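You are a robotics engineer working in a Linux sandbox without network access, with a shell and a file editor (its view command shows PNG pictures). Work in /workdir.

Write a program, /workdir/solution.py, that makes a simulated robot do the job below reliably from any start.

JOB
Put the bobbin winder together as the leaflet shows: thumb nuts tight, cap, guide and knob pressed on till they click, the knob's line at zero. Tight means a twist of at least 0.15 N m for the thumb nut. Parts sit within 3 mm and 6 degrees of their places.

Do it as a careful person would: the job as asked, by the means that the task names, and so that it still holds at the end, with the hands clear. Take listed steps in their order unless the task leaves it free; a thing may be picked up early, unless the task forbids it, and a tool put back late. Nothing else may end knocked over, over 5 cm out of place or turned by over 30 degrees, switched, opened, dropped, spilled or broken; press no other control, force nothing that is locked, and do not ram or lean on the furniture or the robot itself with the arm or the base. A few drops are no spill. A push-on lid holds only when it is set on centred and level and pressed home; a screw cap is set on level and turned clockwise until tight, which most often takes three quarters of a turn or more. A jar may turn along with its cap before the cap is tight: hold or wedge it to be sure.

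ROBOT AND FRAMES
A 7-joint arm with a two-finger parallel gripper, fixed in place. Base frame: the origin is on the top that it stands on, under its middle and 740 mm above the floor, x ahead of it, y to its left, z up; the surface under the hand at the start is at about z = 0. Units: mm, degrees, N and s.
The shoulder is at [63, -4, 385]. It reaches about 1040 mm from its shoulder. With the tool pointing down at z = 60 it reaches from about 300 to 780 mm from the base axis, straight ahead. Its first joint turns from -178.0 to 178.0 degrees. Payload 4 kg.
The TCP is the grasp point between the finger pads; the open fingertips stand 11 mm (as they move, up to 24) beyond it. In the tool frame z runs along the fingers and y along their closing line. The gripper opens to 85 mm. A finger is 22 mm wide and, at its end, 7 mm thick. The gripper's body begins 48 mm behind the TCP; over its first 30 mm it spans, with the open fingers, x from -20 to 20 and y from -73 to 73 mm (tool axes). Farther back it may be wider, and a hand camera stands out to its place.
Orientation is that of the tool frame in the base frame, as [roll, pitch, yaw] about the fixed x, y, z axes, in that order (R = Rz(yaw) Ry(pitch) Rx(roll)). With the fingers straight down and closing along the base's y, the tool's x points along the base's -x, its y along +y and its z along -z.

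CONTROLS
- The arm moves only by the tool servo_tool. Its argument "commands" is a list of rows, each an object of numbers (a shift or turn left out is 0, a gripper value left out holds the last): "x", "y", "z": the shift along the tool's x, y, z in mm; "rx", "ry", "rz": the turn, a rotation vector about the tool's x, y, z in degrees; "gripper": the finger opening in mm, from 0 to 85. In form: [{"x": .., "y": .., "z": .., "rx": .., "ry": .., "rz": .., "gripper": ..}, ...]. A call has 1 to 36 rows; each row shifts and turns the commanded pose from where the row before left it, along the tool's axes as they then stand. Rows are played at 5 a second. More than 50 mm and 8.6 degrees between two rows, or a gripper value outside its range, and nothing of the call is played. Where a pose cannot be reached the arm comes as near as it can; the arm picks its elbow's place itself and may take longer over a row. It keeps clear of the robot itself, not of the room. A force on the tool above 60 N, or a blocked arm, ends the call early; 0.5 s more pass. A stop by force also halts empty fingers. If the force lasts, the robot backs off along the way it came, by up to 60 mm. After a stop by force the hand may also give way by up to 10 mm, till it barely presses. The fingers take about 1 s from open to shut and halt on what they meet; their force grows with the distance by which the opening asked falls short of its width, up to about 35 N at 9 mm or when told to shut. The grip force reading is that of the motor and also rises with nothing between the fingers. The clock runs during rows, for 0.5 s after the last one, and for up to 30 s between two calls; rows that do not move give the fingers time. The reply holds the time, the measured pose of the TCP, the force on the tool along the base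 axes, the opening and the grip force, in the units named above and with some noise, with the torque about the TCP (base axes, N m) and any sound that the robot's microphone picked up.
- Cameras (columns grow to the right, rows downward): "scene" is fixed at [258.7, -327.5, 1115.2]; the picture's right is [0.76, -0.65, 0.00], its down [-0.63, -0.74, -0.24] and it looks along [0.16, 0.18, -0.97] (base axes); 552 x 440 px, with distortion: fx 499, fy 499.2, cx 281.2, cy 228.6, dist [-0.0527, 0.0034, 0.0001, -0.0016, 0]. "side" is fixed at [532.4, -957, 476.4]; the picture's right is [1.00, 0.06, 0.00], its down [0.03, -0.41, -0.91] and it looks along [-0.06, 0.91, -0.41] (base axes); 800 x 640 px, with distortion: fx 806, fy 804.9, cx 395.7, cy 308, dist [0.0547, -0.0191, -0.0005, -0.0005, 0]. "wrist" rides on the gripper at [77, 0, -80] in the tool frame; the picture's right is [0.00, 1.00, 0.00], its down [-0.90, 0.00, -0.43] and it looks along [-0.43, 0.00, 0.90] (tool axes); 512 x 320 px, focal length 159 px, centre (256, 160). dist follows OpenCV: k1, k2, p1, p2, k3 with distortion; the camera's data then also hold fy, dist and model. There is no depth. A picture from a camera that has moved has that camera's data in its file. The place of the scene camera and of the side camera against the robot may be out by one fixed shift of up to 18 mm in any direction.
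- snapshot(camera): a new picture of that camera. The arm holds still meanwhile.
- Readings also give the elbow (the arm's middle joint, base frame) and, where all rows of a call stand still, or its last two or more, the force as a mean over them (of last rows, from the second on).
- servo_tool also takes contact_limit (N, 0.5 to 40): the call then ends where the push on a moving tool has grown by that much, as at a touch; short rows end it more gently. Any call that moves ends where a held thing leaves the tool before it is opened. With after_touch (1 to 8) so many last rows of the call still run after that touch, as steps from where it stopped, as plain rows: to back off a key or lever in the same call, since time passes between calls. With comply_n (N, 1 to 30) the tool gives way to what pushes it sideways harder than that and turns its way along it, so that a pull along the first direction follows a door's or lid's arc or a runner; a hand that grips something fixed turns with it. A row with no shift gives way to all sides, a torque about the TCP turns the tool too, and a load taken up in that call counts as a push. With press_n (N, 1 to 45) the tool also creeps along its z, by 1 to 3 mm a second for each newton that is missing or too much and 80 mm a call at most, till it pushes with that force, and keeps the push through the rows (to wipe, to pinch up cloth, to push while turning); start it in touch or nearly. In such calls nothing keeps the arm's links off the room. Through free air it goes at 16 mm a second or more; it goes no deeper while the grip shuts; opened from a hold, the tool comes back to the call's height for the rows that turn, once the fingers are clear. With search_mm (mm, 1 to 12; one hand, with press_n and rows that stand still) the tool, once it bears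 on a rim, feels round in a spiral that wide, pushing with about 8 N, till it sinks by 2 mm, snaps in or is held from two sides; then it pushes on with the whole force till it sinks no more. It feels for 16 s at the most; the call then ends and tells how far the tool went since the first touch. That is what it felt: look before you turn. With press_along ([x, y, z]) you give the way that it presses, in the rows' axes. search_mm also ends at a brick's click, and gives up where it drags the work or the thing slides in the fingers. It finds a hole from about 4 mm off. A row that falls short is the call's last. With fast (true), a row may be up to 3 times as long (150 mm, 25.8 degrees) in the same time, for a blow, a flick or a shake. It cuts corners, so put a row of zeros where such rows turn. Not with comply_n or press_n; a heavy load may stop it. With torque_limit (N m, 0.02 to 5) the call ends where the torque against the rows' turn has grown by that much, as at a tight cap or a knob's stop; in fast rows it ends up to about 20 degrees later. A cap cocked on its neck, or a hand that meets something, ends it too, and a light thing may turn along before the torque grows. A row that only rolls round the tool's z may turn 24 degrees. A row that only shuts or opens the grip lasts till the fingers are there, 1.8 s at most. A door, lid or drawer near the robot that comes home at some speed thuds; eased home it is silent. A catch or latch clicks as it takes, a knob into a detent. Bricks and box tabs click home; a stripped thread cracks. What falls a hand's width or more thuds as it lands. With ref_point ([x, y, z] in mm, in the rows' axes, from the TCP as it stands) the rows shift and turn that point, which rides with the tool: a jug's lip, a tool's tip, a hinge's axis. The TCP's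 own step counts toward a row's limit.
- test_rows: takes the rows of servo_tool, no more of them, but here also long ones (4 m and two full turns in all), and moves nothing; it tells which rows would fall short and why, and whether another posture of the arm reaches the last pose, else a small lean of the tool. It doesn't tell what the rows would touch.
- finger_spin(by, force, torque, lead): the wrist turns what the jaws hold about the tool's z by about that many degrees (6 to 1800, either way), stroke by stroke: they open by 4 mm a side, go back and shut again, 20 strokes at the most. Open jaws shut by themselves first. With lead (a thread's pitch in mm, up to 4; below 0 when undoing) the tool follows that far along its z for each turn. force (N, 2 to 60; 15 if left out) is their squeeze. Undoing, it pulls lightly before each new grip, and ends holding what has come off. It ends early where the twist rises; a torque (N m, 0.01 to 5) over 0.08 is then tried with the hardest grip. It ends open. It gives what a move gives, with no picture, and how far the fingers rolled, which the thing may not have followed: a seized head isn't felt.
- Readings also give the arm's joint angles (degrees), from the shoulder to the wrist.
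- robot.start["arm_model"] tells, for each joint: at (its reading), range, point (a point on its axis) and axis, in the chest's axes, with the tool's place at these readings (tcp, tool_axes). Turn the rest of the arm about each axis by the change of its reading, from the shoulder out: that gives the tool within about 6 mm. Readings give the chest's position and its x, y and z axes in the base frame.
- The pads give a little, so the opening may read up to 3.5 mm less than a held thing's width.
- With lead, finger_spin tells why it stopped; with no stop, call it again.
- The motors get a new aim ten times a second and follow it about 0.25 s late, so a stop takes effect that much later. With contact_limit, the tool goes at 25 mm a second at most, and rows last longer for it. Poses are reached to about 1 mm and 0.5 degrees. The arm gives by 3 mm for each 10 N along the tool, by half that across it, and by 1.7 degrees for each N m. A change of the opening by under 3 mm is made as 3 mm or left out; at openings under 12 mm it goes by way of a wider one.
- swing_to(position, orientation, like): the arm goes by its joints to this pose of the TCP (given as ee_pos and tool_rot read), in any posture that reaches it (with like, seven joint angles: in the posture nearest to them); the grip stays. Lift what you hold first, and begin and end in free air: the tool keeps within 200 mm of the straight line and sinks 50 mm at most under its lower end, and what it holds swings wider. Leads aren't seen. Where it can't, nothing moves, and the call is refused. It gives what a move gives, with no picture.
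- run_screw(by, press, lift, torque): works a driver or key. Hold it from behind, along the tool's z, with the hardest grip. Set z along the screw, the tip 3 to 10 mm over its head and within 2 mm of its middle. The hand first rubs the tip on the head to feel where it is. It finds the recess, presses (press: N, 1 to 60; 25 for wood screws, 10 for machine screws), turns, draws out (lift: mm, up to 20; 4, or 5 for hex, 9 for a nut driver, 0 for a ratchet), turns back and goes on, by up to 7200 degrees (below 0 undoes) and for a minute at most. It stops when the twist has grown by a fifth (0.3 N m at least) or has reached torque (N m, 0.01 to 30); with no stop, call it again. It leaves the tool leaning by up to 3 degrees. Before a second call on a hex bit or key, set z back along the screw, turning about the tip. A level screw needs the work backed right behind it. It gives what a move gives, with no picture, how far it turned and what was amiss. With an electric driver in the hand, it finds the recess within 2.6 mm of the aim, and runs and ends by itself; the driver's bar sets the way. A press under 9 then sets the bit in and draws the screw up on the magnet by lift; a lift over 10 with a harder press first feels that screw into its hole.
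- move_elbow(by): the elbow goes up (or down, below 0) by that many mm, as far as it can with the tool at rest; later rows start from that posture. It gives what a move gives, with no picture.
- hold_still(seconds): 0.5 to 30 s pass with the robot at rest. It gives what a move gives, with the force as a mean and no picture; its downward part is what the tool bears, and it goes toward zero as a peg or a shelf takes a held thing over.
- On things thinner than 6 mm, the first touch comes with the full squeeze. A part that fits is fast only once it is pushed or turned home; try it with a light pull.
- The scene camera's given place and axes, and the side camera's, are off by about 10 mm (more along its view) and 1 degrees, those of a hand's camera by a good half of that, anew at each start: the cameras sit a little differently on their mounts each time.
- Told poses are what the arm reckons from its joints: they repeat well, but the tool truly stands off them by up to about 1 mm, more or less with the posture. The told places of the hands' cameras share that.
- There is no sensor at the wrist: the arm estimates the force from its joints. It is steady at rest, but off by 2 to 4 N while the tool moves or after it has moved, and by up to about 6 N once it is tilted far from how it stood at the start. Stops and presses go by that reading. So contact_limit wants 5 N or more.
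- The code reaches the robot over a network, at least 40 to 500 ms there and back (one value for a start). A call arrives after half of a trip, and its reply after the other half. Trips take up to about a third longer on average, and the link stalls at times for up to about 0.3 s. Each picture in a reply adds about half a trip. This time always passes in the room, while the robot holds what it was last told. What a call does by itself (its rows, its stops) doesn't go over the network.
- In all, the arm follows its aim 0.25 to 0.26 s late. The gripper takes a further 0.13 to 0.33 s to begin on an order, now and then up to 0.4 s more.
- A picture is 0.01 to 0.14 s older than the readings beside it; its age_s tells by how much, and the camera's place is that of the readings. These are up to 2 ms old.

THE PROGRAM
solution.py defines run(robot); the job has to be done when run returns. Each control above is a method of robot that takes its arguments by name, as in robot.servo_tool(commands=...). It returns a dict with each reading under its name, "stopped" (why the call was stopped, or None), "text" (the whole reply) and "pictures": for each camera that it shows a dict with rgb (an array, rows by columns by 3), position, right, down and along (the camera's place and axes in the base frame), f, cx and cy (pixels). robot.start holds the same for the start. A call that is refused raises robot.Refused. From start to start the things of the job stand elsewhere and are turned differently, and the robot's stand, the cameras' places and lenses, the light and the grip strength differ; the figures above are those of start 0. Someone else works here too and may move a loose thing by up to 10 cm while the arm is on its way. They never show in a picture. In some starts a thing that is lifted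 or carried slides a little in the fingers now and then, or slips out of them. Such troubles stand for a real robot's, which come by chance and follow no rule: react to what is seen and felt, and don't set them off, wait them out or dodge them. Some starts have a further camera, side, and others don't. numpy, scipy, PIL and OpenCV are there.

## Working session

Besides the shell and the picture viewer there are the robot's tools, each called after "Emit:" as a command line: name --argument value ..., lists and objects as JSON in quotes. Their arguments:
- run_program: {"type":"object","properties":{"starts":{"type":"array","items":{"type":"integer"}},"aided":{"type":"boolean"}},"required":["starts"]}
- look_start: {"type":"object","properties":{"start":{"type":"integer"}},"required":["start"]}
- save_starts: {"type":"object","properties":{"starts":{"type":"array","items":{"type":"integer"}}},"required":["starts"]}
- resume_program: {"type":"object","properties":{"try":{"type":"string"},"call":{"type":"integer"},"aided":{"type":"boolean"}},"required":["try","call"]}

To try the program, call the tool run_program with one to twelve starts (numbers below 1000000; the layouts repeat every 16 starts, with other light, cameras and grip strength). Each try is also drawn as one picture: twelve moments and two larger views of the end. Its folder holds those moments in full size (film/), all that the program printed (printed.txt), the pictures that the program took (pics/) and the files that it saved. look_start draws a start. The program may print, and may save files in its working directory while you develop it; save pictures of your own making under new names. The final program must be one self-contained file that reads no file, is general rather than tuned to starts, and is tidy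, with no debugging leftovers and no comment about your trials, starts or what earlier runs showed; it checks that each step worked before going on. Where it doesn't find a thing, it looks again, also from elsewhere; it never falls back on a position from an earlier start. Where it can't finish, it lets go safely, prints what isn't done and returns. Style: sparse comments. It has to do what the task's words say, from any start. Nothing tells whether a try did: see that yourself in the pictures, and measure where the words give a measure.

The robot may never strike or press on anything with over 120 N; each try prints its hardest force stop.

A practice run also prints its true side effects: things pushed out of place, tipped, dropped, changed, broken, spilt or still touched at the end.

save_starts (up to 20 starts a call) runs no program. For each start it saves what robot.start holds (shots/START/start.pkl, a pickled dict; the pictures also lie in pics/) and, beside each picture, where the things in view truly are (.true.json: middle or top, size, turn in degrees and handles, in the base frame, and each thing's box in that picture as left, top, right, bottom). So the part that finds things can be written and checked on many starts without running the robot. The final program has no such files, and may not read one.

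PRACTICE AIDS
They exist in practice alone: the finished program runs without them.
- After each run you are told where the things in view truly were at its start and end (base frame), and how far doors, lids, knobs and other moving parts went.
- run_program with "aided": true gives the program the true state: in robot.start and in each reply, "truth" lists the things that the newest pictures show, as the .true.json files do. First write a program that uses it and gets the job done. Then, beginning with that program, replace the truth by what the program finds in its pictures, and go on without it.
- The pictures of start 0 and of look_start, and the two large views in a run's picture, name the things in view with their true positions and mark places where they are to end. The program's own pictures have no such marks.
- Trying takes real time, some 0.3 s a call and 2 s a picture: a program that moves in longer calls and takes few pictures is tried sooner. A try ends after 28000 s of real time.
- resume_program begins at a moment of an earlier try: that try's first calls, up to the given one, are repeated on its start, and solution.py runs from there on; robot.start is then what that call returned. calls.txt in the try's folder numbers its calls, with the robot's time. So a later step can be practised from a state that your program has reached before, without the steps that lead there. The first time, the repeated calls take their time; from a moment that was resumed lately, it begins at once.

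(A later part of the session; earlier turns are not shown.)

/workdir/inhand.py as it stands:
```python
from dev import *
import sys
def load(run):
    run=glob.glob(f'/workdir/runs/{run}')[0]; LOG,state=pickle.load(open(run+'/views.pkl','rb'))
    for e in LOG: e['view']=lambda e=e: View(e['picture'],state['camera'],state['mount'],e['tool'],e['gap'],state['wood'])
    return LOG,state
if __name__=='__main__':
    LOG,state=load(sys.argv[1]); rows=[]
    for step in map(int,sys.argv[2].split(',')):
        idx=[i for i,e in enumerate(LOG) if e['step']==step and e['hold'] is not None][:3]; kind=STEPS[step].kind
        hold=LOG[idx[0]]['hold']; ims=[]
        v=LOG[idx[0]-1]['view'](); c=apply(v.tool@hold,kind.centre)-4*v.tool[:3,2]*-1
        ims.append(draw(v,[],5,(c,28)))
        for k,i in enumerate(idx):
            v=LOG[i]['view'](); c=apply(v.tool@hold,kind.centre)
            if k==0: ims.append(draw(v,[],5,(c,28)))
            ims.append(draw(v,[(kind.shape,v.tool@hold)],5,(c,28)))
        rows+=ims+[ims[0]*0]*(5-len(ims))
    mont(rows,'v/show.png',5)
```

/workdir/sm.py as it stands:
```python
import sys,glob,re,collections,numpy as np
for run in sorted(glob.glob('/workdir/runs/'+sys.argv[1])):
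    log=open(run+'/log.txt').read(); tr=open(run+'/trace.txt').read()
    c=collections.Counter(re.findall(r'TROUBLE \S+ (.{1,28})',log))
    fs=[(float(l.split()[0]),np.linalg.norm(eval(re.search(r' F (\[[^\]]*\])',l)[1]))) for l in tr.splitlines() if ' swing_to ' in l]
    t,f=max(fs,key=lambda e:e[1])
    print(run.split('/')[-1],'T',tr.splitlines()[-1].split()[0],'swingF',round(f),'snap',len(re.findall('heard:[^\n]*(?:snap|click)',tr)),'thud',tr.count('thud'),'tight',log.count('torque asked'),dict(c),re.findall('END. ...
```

Emit:
run_program --starts '[180,182,183,184,185,186,187,188,189,192,193,194]'

```text
start 180: the program ran to its end; ended at 1703 s after 778 calls; force stops 0; side effects: none; picture: runs/052_start180/film.png
truly, at the start (base frame, mm): winder housing middle [431.0, -92.0, 58.0], turned -45.0 degrees; tension base middle [249.0, 28.0, 5.0], turned -46.0 degrees; felt washer middle [303.0, 223.0, 26.0], turned -47.0 degrees; tension disc middle [262.0, 267.0, 26.0], turned -47.0 degrees; tension disc middle [344.0, 179.0, 26.0], turned -47.0 degrees; felt washer middle [385.0, 135.0, 26.0], turned -47.0 degrees; tension spring middle [484.0, 36.0, 8.0], turned 140.0 degrees; stop lever middle [409.0, -305.0, 5.0], turned -78.0 degrees; drive collar middle [658.0, -342.0, 5.0], turned -153.0 degrees; empty bobbin middle [588.0, -174.0, 6.0], turned -18.0 degrees; felt pad middle [381.0, 319.0, 5.0], turned -95.0 degrees; cone holder middle [263.0, -151.0, 21.0], turned 42.0 degrees; quilting thread cone middle [175.0, 379.0, 50.0], turned -75.0 degrees; square mast middle [228.0, 303.0, 89.0], turned -47.0 degrees; eyelet bar middle [802.0, -225.0, 14.0], turned -123.0 degrees; thumb nut middle [171.0, -13.0, 7.0],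 turned -113.0 degrees
truly, at the end (base frame, mm): winder housing middle [431.0, -92.0, 58.0], turned -45.0 degrees; tension base middle [411.0, -123.0, 59.0], turned -90.0 degrees; felt washer middle [410.0, -123.0, 74.0], turned -105.0 degrees; tension disc middle [411.0, -123.0, 71.0], turned -60.0 degrees; tension disc middle [411.0, -123.0, 68.0], turned -90.0 degrees; felt washer middle [411.0, -123.0, 65.0], turned -90.0 degrees; tension spring middle [411.0, -123.0, 84.0], turned -24.0 degrees; stop lever middle [512.0, -152.0, 69.0], turned -135.0 degrees; drive collar middle [470.0, -185.0, 59.0], turned -32.0 degrees; empty bobbin middle [470.0, -185.0, 70.0], turned -108.0 degrees; felt pad middle [389.0, -4.0, 59.0], turned -153.0 degrees; cone holder middle [390.0, -4.0, 84.0], turned 73.0 degrees; quilting thread cone middle [390.0, -3.0, 113.0], turned -61.0 degrees; square mast middle [435.0, -50.0, 129.0], turned -45.0 degrees; eyelet bar middle [435.0, -50.0, 198.0], turned 135.0 degrees; thumb nut middle [411.0, -123.0, 99.0], turned 161.0 degrees
left 0 cpu 47

start 182: the program ran to its end; ended at 1888 s after 895 calls; force stops 0; side effects: none; picture: runs/052_start182/film.png
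truly, at the start (base frame, mm): winder housing middle [613.0, -87.0, 58.0], turned 127.0 degrees; tension base middle [324.0, 316.0, 5.0], turned -138.0 degrees; felt washer middle [286.0, 258.0, 26.0], turned -45.0 degrees; tension disc middle [244.0, 301.0, 26.0], turned -45.0 degrees; tension disc middle [329.0, 216.0, 26.0], turned -45.0 degrees; felt washer middle [371.0, 173.0, 26.0], turned -45.0 degrees; tension spring middle [137.0, 257.0, 8.0], turned -86.0 degrees; stop lever middle [423.0, -332.0, 5.0], turned -80.0 degrees; drive collar middle [536.0, 91.0, 5.0], turned -37.0 degrees; empty bobbin middle [440.0, -270.0, 6.0], turned -113.0 degrees; felt pad middle [372.0, 68.0, 5.0], turned -143.0 degrees; cone holder middle [203.0, 5.0, 21.0], turned -163.0 degrees; quilting thread cone middle [63.0, 284.0, 50.0], turned 76.0 degrees; square mast middle [208.0, 336.0, 89.0], turned -45.0 degrees; eyelet bar middle [699.0, -437.0, 14.0], turned -121.0 degrees; thumb nut middle [290.0, 22.0, 7.0], turned 59.0 degrees
truly, at the end (base frame, mm): winder housing middle [613.0, -87.0, 58.0], turned 127.0 degrees; tension base middle [638.0, -59.0, 59.0], turned 153.0 degrees; felt washer middle [637.0, -60.0, 74.0], turned -99.0 degrees; tension disc middle [636.0, -59.0, 71.0], turned -54.0 degrees; tension disc middle [638.0, -59.0, 68.0], turned -114.0 degrees; felt washer middle [637.0, -59.0, 65.0], turned -84.0 degrees; tension spring middle [638.0, -60.0, 84.0], turned 104.0 degrees; stop lever middle [541.0, -17.0, 69.0], turned 36.0 degrees; drive collar middle [588.0, 11.0, 59.0], turned 60.0 degrees; empty bobbin middle [587.0, 11.0, 70.0], turned 44.0 degrees; felt pad middle [642.0, -181.0, 59.0], turned 92.0 degrees; cone holder middle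 [642.0, -180.0, 84.0], turned -81.0 degrees; quilting thread cone middle [642.0, -179.0, 113.0], turned -173.0 degrees; square mast middle [603.0, -128.0, 129.0], turned -143.0 degrees; eyelet bar middle [604.0, -128.0, 198.0], turned 126.0 degrees; thumb nut middle [524.0, -29.0, 81.0], turned 29.0 degrees
left 0 cpu 64

start 183: the program ran to its end; ended at 1923 s after 882 calls; force stops 0; side effects: none; picture: runs/052_start183/film.png
truly, at the start (base frame, mm): winder housing middle [444.0, 320.0, 58.0], turned -92.0 degrees; tension base middle [558.0, 326.0, 5.0], turned -63.0 degrees; felt washer middle [764.0, 120.0, 26.0], turned -177.0 degrees; tension disc middle [823.0, 123.0, 26.0], turned -177.0 degrees; tension disc middle [704.0, 117.0, 26.0], turned -177.0 degrees; felt washer middle [644.0, 114.0, 26.0], turned -177.0 degrees; tension spring middle [687.0, 25.0, 8.0], turned -47.0 degrees; stop lever middle [2.0, 260.0, 5.0], turned 180.0 degrees; drive collar middle [322.0, 245.0, 5.0], turned 95.0 degrees; empty bobbin middle [283.0, 379.0, 6.0], turned -76.0 degrees; felt pad middle [506.0, 75.0, 5.0], turned -88.0 degrees; cone holder middle [821.0, 328.0, 21.0], turned -102.0 degrees; quilting thread cone middle [608.0, 226.0, 50.0], turned 15.0 degrees; square mast middle [873.0, 126.0, 89.0], turned -177.0 degrees; eyelet bar middle [233.0, 145.0, 14.0], turned -135.0 degrees; thumb nut middle [679.0, 265.0, 7.0], turned 179.0 degrees
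truly, at the end (base frame, mm): winder housing middle [444.0, 320.0, 58.0], turned -92.0 degrees; tension base middle [408.0, 313.0, 59.0], turned 132.0 degrees; felt washer middle [407.0, 313.0, 74.0], turned -17.0 degrees; tension disc middle [407.0, 313.0, 71.0], turned -78.0 degrees; tension disc middle [407.0, 314.0, 68.0], turned 12.0 degrees; felt washer middle [407.0, 313.0, 65.0], turned -168.0 degrees; tension spring middle [407.0, 314.0, 84.0], turned -170.0 degrees; stop lever middle [455.0, 219.0, 69.0], turned 177.0 degrees; drive collar middle [402.0, 227.0, 59.0], turned 107.0 degrees; empty bobbin middle [402.0, 227.0, 70.0], turned -94.0 degrees; felt pad middle [479.0, 410.0, 59.0], turned 58.0 degrees; cone holder middle [480.0, 410.0, 84.0], turned 30.0 degrees; quilting thread cone middle [481.0, 411.0, 113.0], turned 88.0 degrees; square mast middle [477.0, 346.0, 129.0], turned 177.0 degrees; eyelet bar middle [477.0, 346.0, 198.0], turned -93.0 degrees; thumb nut middle [407.0, 313.0, 99.0], turned 103.0 degrees
left 0 cpu 61

start 184: the program ran to its end; ended at 2006 s after 886 calls; force stops 0; side effects: none; picture: runs/052_start184/film.png
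truly, at the start (base frame, mm): winder housing middle [496.0, -124.0, 58.0], turned 46.0 degrees; tension base middle [255.0, -204.0, 5.0], turned 118.0 degrees; felt washer middle [286.0, 187.0, 26.0], turned -45.0 degrees; tension disc middle [244.0, 230.0, 26.0], turned -45.0 degrees; tension disc middle [329.0, 145.0, 26.0], turned -45.0 degrees; felt washer middle [371.0, 103.0, 26.0], turned -45.0 degrees; tension spring middle [438.0, 3.0, 8.0], turned -111.0 degrees; stop lever middle [391.0, -29.0, 5.0], turned 126.0 degrees; drive collar middle [592.0, -351.0, 5.0], turned -156.0 degrees; empty bobbin middle [319.0, -345.0, 6.0], turned -88.0 degrees; felt pad middle [191.0, -61.0, 5.0], turned 84.0 degrees; cone holder middle [506.0, 38.0, 21.0], turned -74.0 degrees; quilting thread cone middle [329.0, 405.0, 50.0], turned -79.0 degrees; square mast middle [208.0, 265.0, 89.0], turned -45.0 degrees; eyelet bar middle [808.0, -201.0, 14.0], turned 161.0 degrees; thumb nut middle [202.0, 105.0, 7.0], turned 137.0 degrees
truly, at the end (base frame, mm): winder housing middle [496.0, -124.0, 58.0], turned 46.0 degrees; tension base middle [527.0, -144.0, 59.0], turned 149.0 degrees; felt washer middle [527.0, -143.0, 74.0], turned -102.0 degrees; tension disc middle [528.0, -144.0, 71.0], turned -60.0 degrees; tension disc middle [528.0, -144.0, 68.0], turned -90.0 degrees; felt washer middle [527.0, -144.0, 65.0], turned -75.0 degrees; tension spring middle [528.0, -144.0, 84.0], turned -81.0 degrees; stop lever middle [555.0, -42.0, 69.0], turned -44.0 degrees; drive collar middle [589.0, -83.0, 59.0], turned -142.0 degrees; empty bobbin middle [589.0, -83.0, 70.0], turned -177.0 degrees; felt pad middle [409.0, -167.0, 59.0], turned 85.0 degrees; cone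 holder middle [409.0, -168.0, 84.0], turned 31.0 degrees; quilting thread cone middle [409.0, -168.0, 113.0], turned 117.0 degrees; square mast middle [454.0, -121.0, 129.0], turned -135.0 degrees; eyelet bar middle [454.0, -121.0, 198.0], turned 45.0 degrees; thumb nut middle [540.0, -27.0, 81.0], turned 87.0 degrees
left 0 cpu 76

start 185: the program ran to its end; ended at 2011 s after 907 calls; force stops 0; side effects: none; picture: runs/052_start185/film.png
truly, at the start (base frame, mm): winder housing middle [414.0, -39.0, 58.0], turned -45.0 degrees; tension base middle [513.0, 45.0, 5.0], turned 130.0 degrees; felt washer middle [289.0, 266.0, 26.0], turned -46.0 degrees; tension disc middle [247.0, 309.0, 26.0], turned -46.0 degrees; tension disc middle [331.0, 223.0, 26.0], turned -46.0 degrees; felt washer middle [373.0, 180.0, 26.0], turned -46.0 degrees; tension spring middle [224.0, -106.0, 8.0], turned 36.0 degrees; stop lever middle [308.0, -172.0, 5.0], turned 160.0 degrees; drive collar middle [603.0, -50.0, 5.0], turned 133.0 degrees; empty bobbin middle [499.0, -198.0, 6.0], turned -128.0 degrees; felt pad middle [397.0, 302.0, 5.0], turned 148.0 degrees; cone holder middle [286.0, 114.0, 21.0], turned -157.0 degrees; quilting thread cone middle [173.0, 255.0, 50.0], turned -21.0 degrees; square mast middle [213.0, 345.0, 89.0], turned -46.0 degrees; eyelet bar middle [769.0, -310.0, 14.0], turned 66.0 degrees; thumb nut middle [201.0, -47.0, 7.0], turned -170.0 degrees
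truly, at the end (base frame, mm): winder housing middle [414.0, -39.0, 58.0], turned -45.0 degrees; tension base middle [395.0, -70.0, 59.0], turned 116.0 degrees; felt washer middle [393.0, -70.0, 74.0], turned -105.0 degrees; tension disc middle [394.0, -70.0, 71.0], turned -60.0 degrees; tension disc middle [394.0, -70.0, 68.0], turned -105.0 degrees; felt washer middle [394.0, -71.0, 65.0], turned -90.0 degrees; tension spring middle [394.0, -70.0, 84.0], turned 51.0 degrees; stop lever middle [496.0, -98.0, 69.0], turned -136.0 degrees; drive collar middle [453.0, -132.0, 59.0], turned 13.0 degrees; empty bobbin middle [453.0, -133.0, 70.0], turned -140.0 degrees; felt pad middle [371.0, 49.0, 59.0], turned 105.0 degrees; cone holder middle [372.0, 49.0, 84.0], turned 180.0 degrees; quilting thread cone middle [371.0, 49.0, 113.0], turned 24.0 degrees; square mast middle [417.0, 3.0, 129.0], turned 135.0 degrees; eyelet bar middle [417.0, 3.0, 198.0], turned 136.0 degrees; thumb nut middle [510.0, -84.0, 81.0], turned -45.0 degrees
left 0 cpu 73

start 186: the program ran to its end; ended at 1829 s after 788 calls; force stops 0; side effects: none; picture: runs/052_start186/film.png
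truly, at the start (base frame, mm): winder housing middle [268.0, -164.0, 58.0], turned -92.0 degrees; tension base middle [131.0, -251.0, 5.0], turned -113.0 degrees; felt washer middle [430.0, 202.0, 26.0], turned -84.0 degrees; tension disc middle [424.0, 262.0, 26.0], turned -84.0 degrees; tension disc middle [435.0, 143.0, 26.0], turned -84.0 degrees; felt washer middle [441.0, 83.0, 26.0], turned -84.0 degrees; tension spring middle [132.0, -58.0, 8.0], turned -53.0 degrees; stop lever middle [87.0, -174.0, 5.0], turned 76.0 degrees; drive collar middle [425.0, -30.0, 5.0], turned -62.0 degrees; empty bobbin middle [273.0, -399.0, 6.0], turned -135.0 degrees; felt pad middle [225.0, 64.0, 5.0], turned 148.0 degrees; cone holder middle [351.0, 18.0, 21.0], turned -178.0 degrees; quilting thread cone middle [222.0, 242.0, 50.0], turned -74.0 degrees; square mast middle [419.0, 312.0, 89.0], turned -84.0 degrees; eyelet bar middle [404.0, -200.0, 14.0], turned -80.0 degrees; thumb nut middle [348.0, 254.0, 7.0], turned 94.0 degrees
truly, at the end (base frame, mm): winder housing middle [268.0, -164.0, 58.0], turned -92.0 degrees; tension base middle [232.0, -171.0, 59.0], turned -56.0 degrees; felt washer middle [231.0, -170.0, 74.0], turned -152.0 degrees; tension disc middle [232.0, -171.0, 71.0], turned -92.0 degrees; tension disc middle [232.0, -170.0, 68.0], turned -152.0 degrees; felt washer middle [231.0, -171.0, 65.0], turned -137.0 degrees; tension spring middle [231.0, -171.0, 84.0], turned -32.0 degrees; stop lever middle [279.0, -264.0, 69.0], turned 178.0 degrees; drive collar middle [226.0, -256.0, 59.0], turned -95.0 degrees; empty bobbin middle [226.0, -257.0, 70.0], turned -137.0 degrees; felt pad middle [304.0, -73.0, 59.0], turned 118.0 degrees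; cone holder middle [304.0, -73.0, 84.0], turned 165.0 degrees; quilting thread cone middle [304.0, -73.0, 113.0], turned -152.0 degrees; square mast middle [301.0, -138.0, 129.0], turned -2.0 degrees; eyelet bar middle [301.0, -139.0, 198.0], turned -93.0 degrees; thumb nut middle [231.0, -170.0, 99.0], turned 174.0 degrees
left 0 cpu 53

start 187: the program ran to its end; ended at 1669 s after 790 calls; force stops 0; side effects: none; picture: runs/052_start187/film.png
truly, at the start (base frame, mm): winder housing middle [451.0, 55.0, 58.0], turned -59.0 degrees; tension base middle [268.0, 140.0, 5.0], turned 76.0 degrees; felt washer middle [232.0, 299.0, 26.0], turned -48.0 degrees; tension disc middle [192.0, 344.0, 26.0], turned -48.0 degrees; tension disc middle [272.0, 255.0, 26.0], turned -48.0 degrees; felt washer middle [312.0, 210.0, 26.0], turned -48.0 degrees; tension spring middle [10.0, 436.0, 8.0], turned 128.0 degrees; stop lever middle [336.0, -148.0, 5.0], turned -175.0 degrees; drive collar middle [571.0, -245.0, 5.0], turned 4.0 degrees; empty bobbin middle [413.0, -206.0, 6.0], turned 35.0 degrees; felt pad middle [166.0, -85.0, 5.0], turned 150.0 degrees; cone holder middle [297.0, 344.0, 21.0], turned -139.0 degrees; quilting thread cone middle [7.0, 269.0, 50.0], turned -23.0 degrees; square mast middle [158.0, 381.0, 89.0], turned -48.0 degrees; eyelet bar middle [710.0, -42.0, 14.0], turned -12.0 degrees; thumb nut middle [158.0, 223.0, 7.0], turned -20.0 degrees
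truly, at the end (base frame, mm): winder housing middle [451.0, 55.0, 58.0], turned -59.0 degrees; tension base middle [425.0, 30.0, 59.0], turned 46.0 degrees; felt washer middle [425.0, 29.0, 74.0], turned -104.0 degrees; tension disc middle [425.0, 30.0, 71.0], turned -44.0 degrees; tension disc middle [425.0, 30.0, 68.0], turned -104.0 degrees; tension spring middle [425.0, 30.0, 84.0], turned 113.0 degrees; stop lever middle [516.0, -22.0, 69.0], turned -149.0 degrees; drive collar middle [467.0, -45.0, 59.0], turned -100.0 degrees; empty bobbin middle [467.0, -45.0, 70.0], turned 52.0 degrees; felt pad middle [431.0, 151.0, 59.0], turned -164.0 degrees; cone holder middle [430.0, 150.0, 84.0], turned -167.0 degrees; quilting thread cone middle [431.0, 150.0, 113.0], turned -52.0 degrees; square mast middle [464.0, 94.0, 129.0], turned 32.0 degrees; eyelet bar middle [464.0, 94.0, 198.0], turned -58.0 degrees; thumb nut middle [424.0, 30.0, 99.0], turned -118.0 degrees; thumb nut middle [534.0, -11.0, 81.0], turned 105.0 degrees
left 0 cpu 51

start 188: the program ran to its end; ended at 1684 s after 817 calls; force stops 0; side effects: none; picture: runs/052_start188/film.png
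truly, at the start (base frame, mm): winder housing middle [438.0, -64.0, 58.0], turned 71.0 degrees; tension base middle [446.0, 364.0, 5.0], turned -159.0 degrees; felt washer middle [251.0, 294.0, 26.0], turned -45.0 degrees; tension disc middle [208.0, 336.0, 26.0], turned -45.0 degrees; tension disc middle [293.0, 251.0, 26.0], turned -45.0 degrees; felt washer middle [336.0, 209.0, 26.0], turned -45.0 degrees; tension spring middle [188.0, 195.0, 8.0], turned -97.0 degrees; stop lever middle [626.0, -135.0, 5.0], turned -99.0 degrees; drive collar middle [585.0, -382.0, 5.0], turned 91.0 degrees; empty bobbin middle [324.0, -259.0, 6.0], turned 9.0 degrees; felt pad middle [240.0, 54.0, 5.0], turned -41.0 degrees; cone holder middle [83.0, 379.0, 21.0], turned 146.0 degrees; quilting thread cone middle [278.0, 478.0, 50.0], turned -75.0 degrees; square mast middle [173.0, 371.0, 89.0], turned -45.0 degrees; eyelet bar middle [724.0, -211.0, 14.0], turned -9.0 degrees; thumb nut middle [130.0, 297.0, 7.0], turned 25.0 degrees
truly, at the end (base frame, mm): winder housing middle [438.0, -64.0, 58.0], turned 71.0 degrees; tension base middle [474.0, -68.0, 59.0], turned -54.0 degrees; felt washer middle [474.0, -69.0, 74.0], turned -111.0 degrees; tension disc middle [474.0, -68.0, 71.0], turned -51.0 degrees; tension disc middle [474.0, -69.0, 68.0], turned -94.0 degrees; felt washer middle [475.0, -68.0, 65.0], turned -86.0 degrees; tension spring middle [475.0, -68.0, 84.0], turned -162.0 degrees; stop lever middle [456.0, 35.0, 69.0], turned -20.0 degrees; drive collar middle [504.0, 12.0, 59.0], turned 129.0 degrees; empty bobbin middle [505.0, 13.0, 70.0], turned 49.0 degrees; felt pad middle [377.0, -140.0, 59.0], turned -106.0 degrees; cone holder middle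 [377.0, -140.0, 84.0], turned 157.0 degrees; quilting thread cone middle [376.0, -140.0, 113.0], turned -35.0 degrees; square mast middle [398.0, -79.0, 129.0], turned -20.0 degrees; eyelet bar middle [398.0, -79.0, 198.0], turned -109.0 degrees; thumb nut middle [474.0, -68.0, 99.0], turned -33.0 degrees
left 0 cpu 69

start 189: the program ran to its end; ended at 3264 s after 1697 calls; force stops 0; side effects: none; picture: runs/052_start189/film.png
truly, at the start (base frame, mm): winder housing middle [177.0, -438.0, 58.0], turned 8.0 degrees; tension base middle [561.0, -40.0, 5.0], turned -108.0 degrees; felt washer middle [375.0, 34.0, 26.0], turned -88.0 degrees; tension disc middle [373.0, 94.0, 26.0], turned -88.0 degrees; tension disc middle [377.0, -25.0, 26.0], turned -88.0 degrees; felt washer middle [379.0, -85.0, 26.0], turned -88.0 degrees; tension spring middle [79.0, -317.0, 8.0], turned -160.0 degrees; stop lever middle [222.0, -560.0, 5.0], turned -165.0 degrees; drive collar middle [321.0, -255.0, 5.0], turned -82.0 degrees; empty bobbin middle [145.0, -580.0, 6.0], turned -130.0 degrees; felt pad middle [248.0, -245.0, 5.0], turned 125.0 degrees; cone holder middle [266.0, 207.0, 21.0], turned 56.0 degrees; quilting thread cone middle [456.0, 163.0, 50.0], turned -176.0 degrees; square mast middle [371.0, 144.0, 89.0], turned -88.0 degrees; eyelet bar middle [431.0, -526.0, 14.0], turned 94.0 degrees; thumb nut middle [403.0, -185.0, 7.0], turned 34.0 degrees
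truly, at the end (base frame, mm): winder housing middle [177.0, -438.0, 58.0], turned 8.0 degrees; tension base middle [190.0, -473.0, 59.0], turned 95.0 degrees; felt washer middle [191.0, -472.0, 74.0], turned -171.0 degrees; tension disc middle [191.0, -473.0, 71.0], turned 59.0 degrees; tension disc middle [191.0, -473.0, 68.0], turned -156.0 degrees; felt washer middle [190.0, -473.0, 65.0], turned -145.0 degrees; tension spring middle [191.0, -473.0, 84.0], turned 117.0 degrees; stop lever middle [274.0, -407.0, 69.0], turned -82.0 degrees; drive collar middle [275.0, -462.0, 59.0], turned -106.0 degrees; empty bobbin middle [275.0, -462.0, 70.0], turned -123.0 degrees; felt pad middle [82.0, -420.0, 59.0], turned 73.0 degrees; cone holder middle [81.0, -420.0, 84.0], turned 65.0 degrees; quilting thread cone middle [81.0, -420.0, 113.0], turned 102.0 degrees; square mast middle [146.0, -410.0, 129.0], turned -82.0 degrees; eyelet bar middle [146.0, -410.0, 198.0], turned 9.0 degrees; thumb nut middle [403.0, -185.0, 7.0], turned 34.0 degrees
END nut it was not found
left 0 cpu 510

start 192: the program ran to its end; ended at 1799 s after 831 calls; force stops 0; side effects: none; picture: runs/052_start192/film.png
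truly, at the start (base frame, mm): winder housing middle [469.0, -42.0, 58.0], turned -60.0 degrees; tension base middle [259.0, 50.0, 5.0], turned 10.0 degrees; felt washer middle [308.0, 298.0, 26.0], turned -48.0 degrees; tension disc middle [268.0, 343.0, 26.0], turned -48.0 degrees; tension disc middle [348.0, 254.0, 26.0], turned -48.0 degrees; felt washer middle [388.0, 210.0, 26.0], turned -48.0 degrees; tension spring middle [93.0, 229.0, 8.0], turned -38.0 degrees; stop lever middle [390.0, -186.0, 5.0], turned 74.0 degrees; drive collar middle [645.0, -422.0, 5.0], turned 98.0 degrees; empty bobbin middle [566.0, -261.0, 6.0], turned -62.0 degrees; felt pad middle [216.0, -55.0, 5.0], turned -105.0 degrees; cone holder middle [227.0, 459.0, 21.0], turned -94.0 degrees; quilting thread cone middle [195.0, 274.0, 50.0], turned 43.0 degrees; square mast middle [234.0, 380.0, 89.0], turned -48.0 degrees; eyelet bar middle [643.0, -13.0, 14.0], turned -55.0 degrees; thumb nut middle [237.0, 193.0, 7.0], turned 100.0 degrees
truly, at the end (base frame, mm): winder housing middle [469.0, -42.0, 58.0], turned -60.0 degrees; tension base middle [442.0, -67.0, 59.0], turned -34.0 degrees; felt washer middle [442.0, -67.0, 74.0], turned -120.0 degrees; tension disc middle [442.0, -67.0, 71.0], turned -59.0 degrees; tension disc middle [442.0, -67.0, 68.0], turned -105.0 degrees; felt washer middle [442.0, -67.0, 65.0], turned -89.0 degrees; tension spring middle [442.0, -67.0, 84.0], turned -143.0 degrees; stop lever middle [533.0, -121.0, 69.0], turned -150.0 degrees; drive collar middle [483.0, -143.0, 59.0], turned -92.0 degrees; empty bobbin middle [484.0, -143.0, 70.0], turned -92.0 degrees; felt pad middle [451.0, 53.0, 59.0], turned -76.0 degrees; cone holder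 middle [451.0, 53.0, 84.0], turned -36.0 degrees; quilting thread cone middle [451.0, 53.0, 113.0], turned -1.0 degrees; square mast middle [483.0, -3.0, 129.0], turned 30.0 degrees; eyelet bar middle [483.0, -2.0, 198.0], turned -60.0 degrees; thumb nut middle [550.0, -111.0, 81.0], turned 35.0 degrees
left 0 cpu 58

start 193: the program ran to its end; ended at 1685 s after 818 calls; force stops 0; side effects: none; picture: runs/052_start193/film.png
truly, at the start (base frame, mm): winder housing middle [527.0, -38.0, 58.0], turned 132.0 degrees; tension base middle [325.0, -24.0, 5.0], turned -119.0 degrees; felt washer middle [298.0, 210.0, 26.0], turned -42.0 degrees; tension disc middle [254.0, 251.0, 26.0], turned -42.0 degrees; tension disc middle [342.0, 170.0, 26.0], turned -42.0 degrees; felt washer middle [387.0, 129.0, 26.0], turned -42.0 degrees; tension spring middle [335.0, 347.0, 8.0], turned -126.0 degrees; stop lever middle [445.0, -131.0, 5.0], turned 179.0 degrees; drive collar middle [671.0, -326.0, 5.0], turned 165.0 degrees; empty bobbin middle [531.0, -237.0, 6.0], turned 65.0 degrees; felt pad middle [303.0, -208.0, 5.0], turned 139.0 degrees; cone holder middle [357.0, -73.0, 21.0], turned 126.0 degrees; quilting thread cone middle [177.0, 388.0, 50.0], turned 175.0 degrees; square mast middle [217.0, 285.0, 89.0], turned -42.0 degrees; eyelet bar middle [517.0, -455.0, 14.0], turned 49.0 degrees; thumb nut middle [292.0, 67.0, 7.0], turned -7.0 degrees
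truly, at the end (base frame, mm): winder housing middle [527.0, -38.0, 58.0], turned 132.0 degrees; tension base middle [549.0, -9.0, 59.0], turned -78.0 degrees; felt washer middle [549.0, -8.0, 74.0], turned -94.0 degrees; tension disc middle [550.0, -8.0, 71.0], turned -49.0 degrees; tension disc middle [549.0, -8.0, 68.0], turned -78.0 degrees; felt washer middle [548.0, -8.0, 65.0], turned -64.0 degrees; tension spring middle [549.0, -9.0, 84.0], turned 49.0 degrees; stop lever middle [449.0, 26.0, 69.0], turned 41.0 degrees; drive collar middle [493.0, 58.0, 59.0], turned 86.0 degrees; empty bobbin middle [493.0, 57.0, 70.0], turned 1.0 degrees; felt pad middle [565.0, -128.0, 59.0], turned -173.0 degrees; cone holder middle [564.0, -128.0, 84.0], turned 121.0 degrees; quilting thread cone middle [565.0, -127.0, 113.0], turned 171.0 degrees; square mast middle [521.0, -79.0, 129.0], turned -48.0 degrees; eyelet bar middle [521.0, -79.0, 198.0], turned -49.0 degrees; thumb nut middle [549.0, -8.0, 99.0], turned -66.0 degrees
left 0 cpu 51

start 194: the program ran to its end; ended at 1822 s after 809 calls; force stops 0; side effects: none; picture: runs/052_start194/film.png
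truly, at the start (base frame, mm): winder housing middle [413.0, -109.0, 58.0], turned -42.0 degrees; tension base middle [243.0, -172.0, 5.0], turned 176.0 degrees; felt washer middle [312.0, 186.0, 26.0], turned -42.0 degrees; tension disc middle [267.0, 226.0, 26.0], turned -42.0 degrees; tension disc middle [357.0, 146.0, 26.0], turned -42.0 degrees; felt washer middle [401.0, 106.0, 26.0], turned -42.0 degrees; tension spring middle [315.0, -277.0, 8.0], turned 100.0 degrees; stop lever middle [774.0, -360.0, 5.0], turned 69.0 degrees; drive collar middle [639.0, -101.0, 5.0], turned -43.0 degrees; empty bobbin middle [419.0, -305.0, 6.0], turned 6.0 degrees; felt pad middle [519.0, -15.0, 5.0], turned 137.0 degrees; cone holder middle [434.0, 52.0, 21.0], turned 119.0 degrees; quilting thread cone middle [107.0, 333.0, 50.0], turned -90.0 degrees; square mast middle [230.0, 259.0, 89.0], turned -42.0 degrees; eyelet bar middle [798.0, -189.0, 14.0], turned 114.0 degrees; thumb nut middle [294.0, 41.0, 7.0], turned -74.0 degrees
truly, at the end (base frame, mm): winder housing middle [413.0, -109.0, 58.0], turned -43.0 degrees; tension base middle [395.0, -141.0, 59.0], turned 171.0 degrees; felt washer middle [394.0, -141.0, 74.0], turned -103.0 degrees; tension disc middle [395.0, -142.0, 71.0], turned -73.0 degrees; tension disc middle [395.0, -142.0, 68.0], turned -103.0 degrees; felt washer middle [394.0, -142.0, 65.0], turned -87.0 degrees; tension spring middle [395.0, -142.0, 84.0], turned 119.0 degrees; stop lever middle [498.0, -166.0, 69.0], turned -132.0 degrees; drive collar middle [456.0, -201.0, 59.0], turned 80.0 degrees; empty bobbin middle [457.0, -201.0, 70.0], turned 83.0 degrees; felt pad middle [367.0, -24.0, 59.0], turned 121.0 degrees; cone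 holder middle [367.0, -23.0, 84.0], turned 107.0 degrees; quilting thread cone middle [367.0, -24.0, 113.0], turned -103.0 degrees; square mast middle [415.0, -68.0, 129.0], turned -133.0 degrees; eyelet bar middle [415.0, -67.0, 198.0], turned -42.0 degrees; thumb nut middle [395.0, -141.0, 99.0], turned 160.0 degrees
left 0 cpu 64
```

```bash
cd /workdir && python sm.py '052_*' | cut -c1-260; OMP_NUM_THREADS=1 timeout 500 python kn.py '052_*' | cut -c1-120; grep -c "felt \|press 40" runs/052_*/log.txt | tr '\n' ' '
```

```text
052_start180 T 1703.3 swingF 5 snap 3 thud 0 tight 2 {} []
052_start182 T 1887.7 swingF 5 snap 3 thud 0 tight 2 {'the part has moved': 1} []
052_start183 T 1922.9 swingF 3 snap 3 thud 0 tight 2 {'the part slipped out of the ': 1} []
052_start184 T 2005.4 swingF 4 snap 3 thud 0 tight 2 {'the part has moved': 1} []
052_start185 T 2011.0 swingF 4 snap 3 thud 0 tight 2 {} []
052_start186 T 1828.4 swingF 7 snap 3 thud 0 tight 2 {} []
052_start187 T 1668.9 swingF 3 snap 3 thud 0 tight 2 {} []
052_start188 T 1684.0 swingF 5 snap 3 thud 0 tight 2 {'the part has moved': 1} []
052_start189 T 3263.7 swingF 8 snap 3 thud 1 tight 1 {'the part slipped out of the ': 2} ['END it was not found']
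052_start192 T 1799.0 swingF 3 snap 3 thud 0 tight 2 {'the part slipped out of the ': 1} []
052_start193 T 1684.7 swingF 4 snap 3 thud 0 tight 2 {'the part lies the other way ': 1} []
052_start194 T 1822.3 swingF 4 snap 3 thud 0 tight 2 {'the part has moved': 1} []
052_start180 line 1.9@1.2 1.1@1.0 -0.5@0.9 1.9@1.3 1.4@0.9 1.6@1.0 clicks 3 tight 2
052_start182 line 1.1@0.7 1.0@1.0 1.1@1.1 1.7@1.3 1.4@1.2 0.6@1.3 clicks 3 tight 2
052_start183 line 0.6@0.9 0.7@0.8 1.5@1.1 0.3@1.3 0.8@1.3 0.5@0.9 clicks 3 tight 2
052_start184 line -0.2@0.7 -0.2@0.8 -0.5@0.9 -0.2@1.2 -0.2@1.3 -0.2@1.3 clicks 3 tight 2
052_start185 line 29.5@0.8 -0.8@1.0 -1.2@1.2 -0.1@1.4 -0.4@1.4 0.2@1.5 clicks 3 tight 2
052_start186 line -0.5@0.9 1.4@1.0 0.9@1.6 0.1@1.7 -0.1@1.7 1.9@1.4 clicks 3 tight 2
052_start187 line 0.0@0.9 -0.9@1.3 -0.0@1.3 -0.2@1.4 1.5@1.0 0.1@1.0 clicks 3 tight 2
052_start188 line 0.0@0.7 -0.4@0.7 -0.5@0.8 -0.3@0.8 -0.6@1.0 -0.8@1.2 clicks 3 tight 2
052_start189 line 0.0@0.6 -0.1@0.8 -0.7@0.7 0.0@0.9 -0.1@0.9 -0.8@0.8 clicks 3 tight 1
052_start192 line 0.0@0.8 -0.1@0.9 -0.0@1.2 -0.9@1.3 -0.5@1.2 1.7@1.3 clicks 3 tight 2
052_start193 line -0.2@0.7 0.2@0.8 0.0@0.9 0.8@0.9 0.5@0.7 -0.2@0.9 clicks 3 tight 2
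052_start194 line 0.6@0.8 1.5@1.3 0.2@1.5 1.3@1.0 0.2@1.0 0.6@1.2 clicks 3 tight 2
runs/052_start180/log.txt:1 runs/052_start182/log.txt:3 runs/052_start183/log.txt:3 runs/052_start184/log.txt:3 runs/052_start185/log.txt:3 runs/052_start186/log.txt:0 runs/052_start187/log.txt:1 runs/052_start188/log.txt:1 runs/052_start189/log.txt:1 runs/052_start192/log.txt:3 runs/052_start193/log.txt:1 runs/052_start194/log.txt:3 
```

```bash
cd /workdir && grep -v "track\|measure\|tick\|near " runs/052_start189/log.txt | cut -c1-140 | awk '/^lever t/{c++} c>=1' | awk '/^guide t/{exit} {print}' | head -60; grep -n "thud" runs/052_start189/trace.txt | cut -c1-250; grep "TROUBLE" runs/052_start189/log.txt
```

```text
lever t 1535.5 nothing [ 229. -559.    5.] lean 0.0 tilt -10.0 cost 0.5 
   review {'lever': 0.82} [ 229.4 -559.     4.8]
   enter 0.0  -21.5 off [-0.6  0.2] F [0.9, -2.0, 0.5]
   down 63.4 want 64.2 [-0.5  0.1 -0.4] 0.63
   on pin 0.64 [-0.2 -0.6  1.3] | 0.7 [ 0.3 -0.4  1.6] 2.0 True 
   on pin 0.02 [ 0.6  0.2 -0.7] | 0.04 [-0.1 -1.   7. ] 18.0 False 
   on pin 0.03 [ 0.5  0.3 -0.8] | 0.04 [ 0.5 -0.8  7.7] 18.0 False 
   on pin 0.03 [ 0.3 -0.  -0.6] | 0.04 [ 0.2 -0.2  4.8] 18.0 False 
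   on pin 0.02 [ 0.1  0.2 -0. ] | 0.04 [ 0.2 -1.1  7.4] 20.0 False 
   on pin 0.03 [-0.2  0.2 -1.6] | 0.03 [-0.2  0.4 -0.1] 14.0 False 
END it was not found
209:500.6 swing_to 0 {} [380.6, -305.4, 135.7] F [-1.7, 0.9, 1.1] M [-0.03, -0.29, -0.15] gap 0.0 22.3 the held thing left the tool; the commanded pose is now the measured one ['heard: thud'] [-47, 50, 0, 86, -6, 62, -6]
   TROUBLE 500.6 the part slipped out of the fingers
   TROUBLE 768.2 the part slipped out of the fingers
```

```bash
cd /workdir; ls; ls runs/052_start189 | head -50; wc -l src/*
```

```text
__pycache__
ba.py
ba0.pkl
build.py
ck.py
dev.py
dg.py
dv.sh
e1.py
e2.py
e3.py
e4.py
e5.py
e6.py
e7.py
e8.py
ed.py
fake.py
final_a.py
fl.py
inhand.py
kf.py
kg.py
kn.py
ks.py
lg.sh
mont.py
off.py
pd.py
pd2.py
pics
rc.py
resume.txt
runs
shots
show.py
sl.py
sm.py
solution.py
src
src_old1
src_old10
src_old2
src_old3
src_old4
src_old5
src_old6
src_old7
src_old8
src_old9
st.py
start0
sv.pkl
t1.py
t10.py
t11.py
t12.py
t13.py
t14.py
t15.py
t16.py
t17.py
t18.py
t19.py
t2.py
t20.py
t21.py
t22.py
t23.py
t24.py
t25.py
t26.py
t27.py
t28.py
t29.py
t3.py
t30.py
t31.py
t32.py
t33.py
t34.py
t35.py
t36.py
t37.py
t38.py
t39.py
t4.py
t40.py
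t41.py
t42.py
t43.py
t5.py
t50.py
t51.py
t52.py
t53.py
t54.py
t55.py
t56.py
t57.py
t58.py
t59.py
t6.py
t7.py
t8.py
t9.py
tail_dev.py
tail_survey.py
tc.sh
tr.py
v
x_check.py
x_flat.py
x_knob.py
x_knob2.py
x_pad.py
x_ref.py
x_survey.py
x_thin.py
x_twist.py
x_under.py
xl.py
xs.py
calls.txt
film
film.png
log.txt
pics
printed.txt
solution.py
state_00357.0.pkl
state_00397.6.pkl
state_00435.0.pkl
state_00477.1.pkl
state_00732.3.pkl
state_00994.3.pkl
state_01059.3.pkl
state_01099.0.pkl
state_01152.5.pkl
state_01194.2.pkl
state_01210.8.pkl
state_01408.2.pkl
state_01461.3.pkl
state_01497.0.pkl
state_01535.5.pkl
state_01574.7.pkl
state_01813.0.pkl
state_02035.4.pkl
state_02265.5.pkl
state_02511.2.pkl
state_02738.3.pkl
state_02739.3.pkl
state_02740.4.pkl
state_02741.4.pkl
state_02742.5.pkl
state_02743.5.pkl
state_02744.6.pkl
state_02745.6.pkl
state_02746.7.pkl
state_02747.7.pkl
state_02748.8.pkl
state_02749.8.pkl
state_02750.9.pkl
state_02751.9.pkl
state_02752.9.pkl
state_02754.0.pkl
state_02755.1.pkl
state_02756.1.pkl
state_02757.1.pkl
state_02758.2.pkl
state_02759.2.pkl
state_02760.3.pkl
state_02761.3.pkl
    82 src/a_base.py
   130 src/b_shapes.py
   139 src/c_models.py
   242 src/d_vision.py
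   347 src/e_finding.py
   332 src/f_arm.py
   291 src/g_bench.py
   181 src/h_scout.py
   264 src/i_grasps.py
   427 src/j_job.py
  2435 total
```

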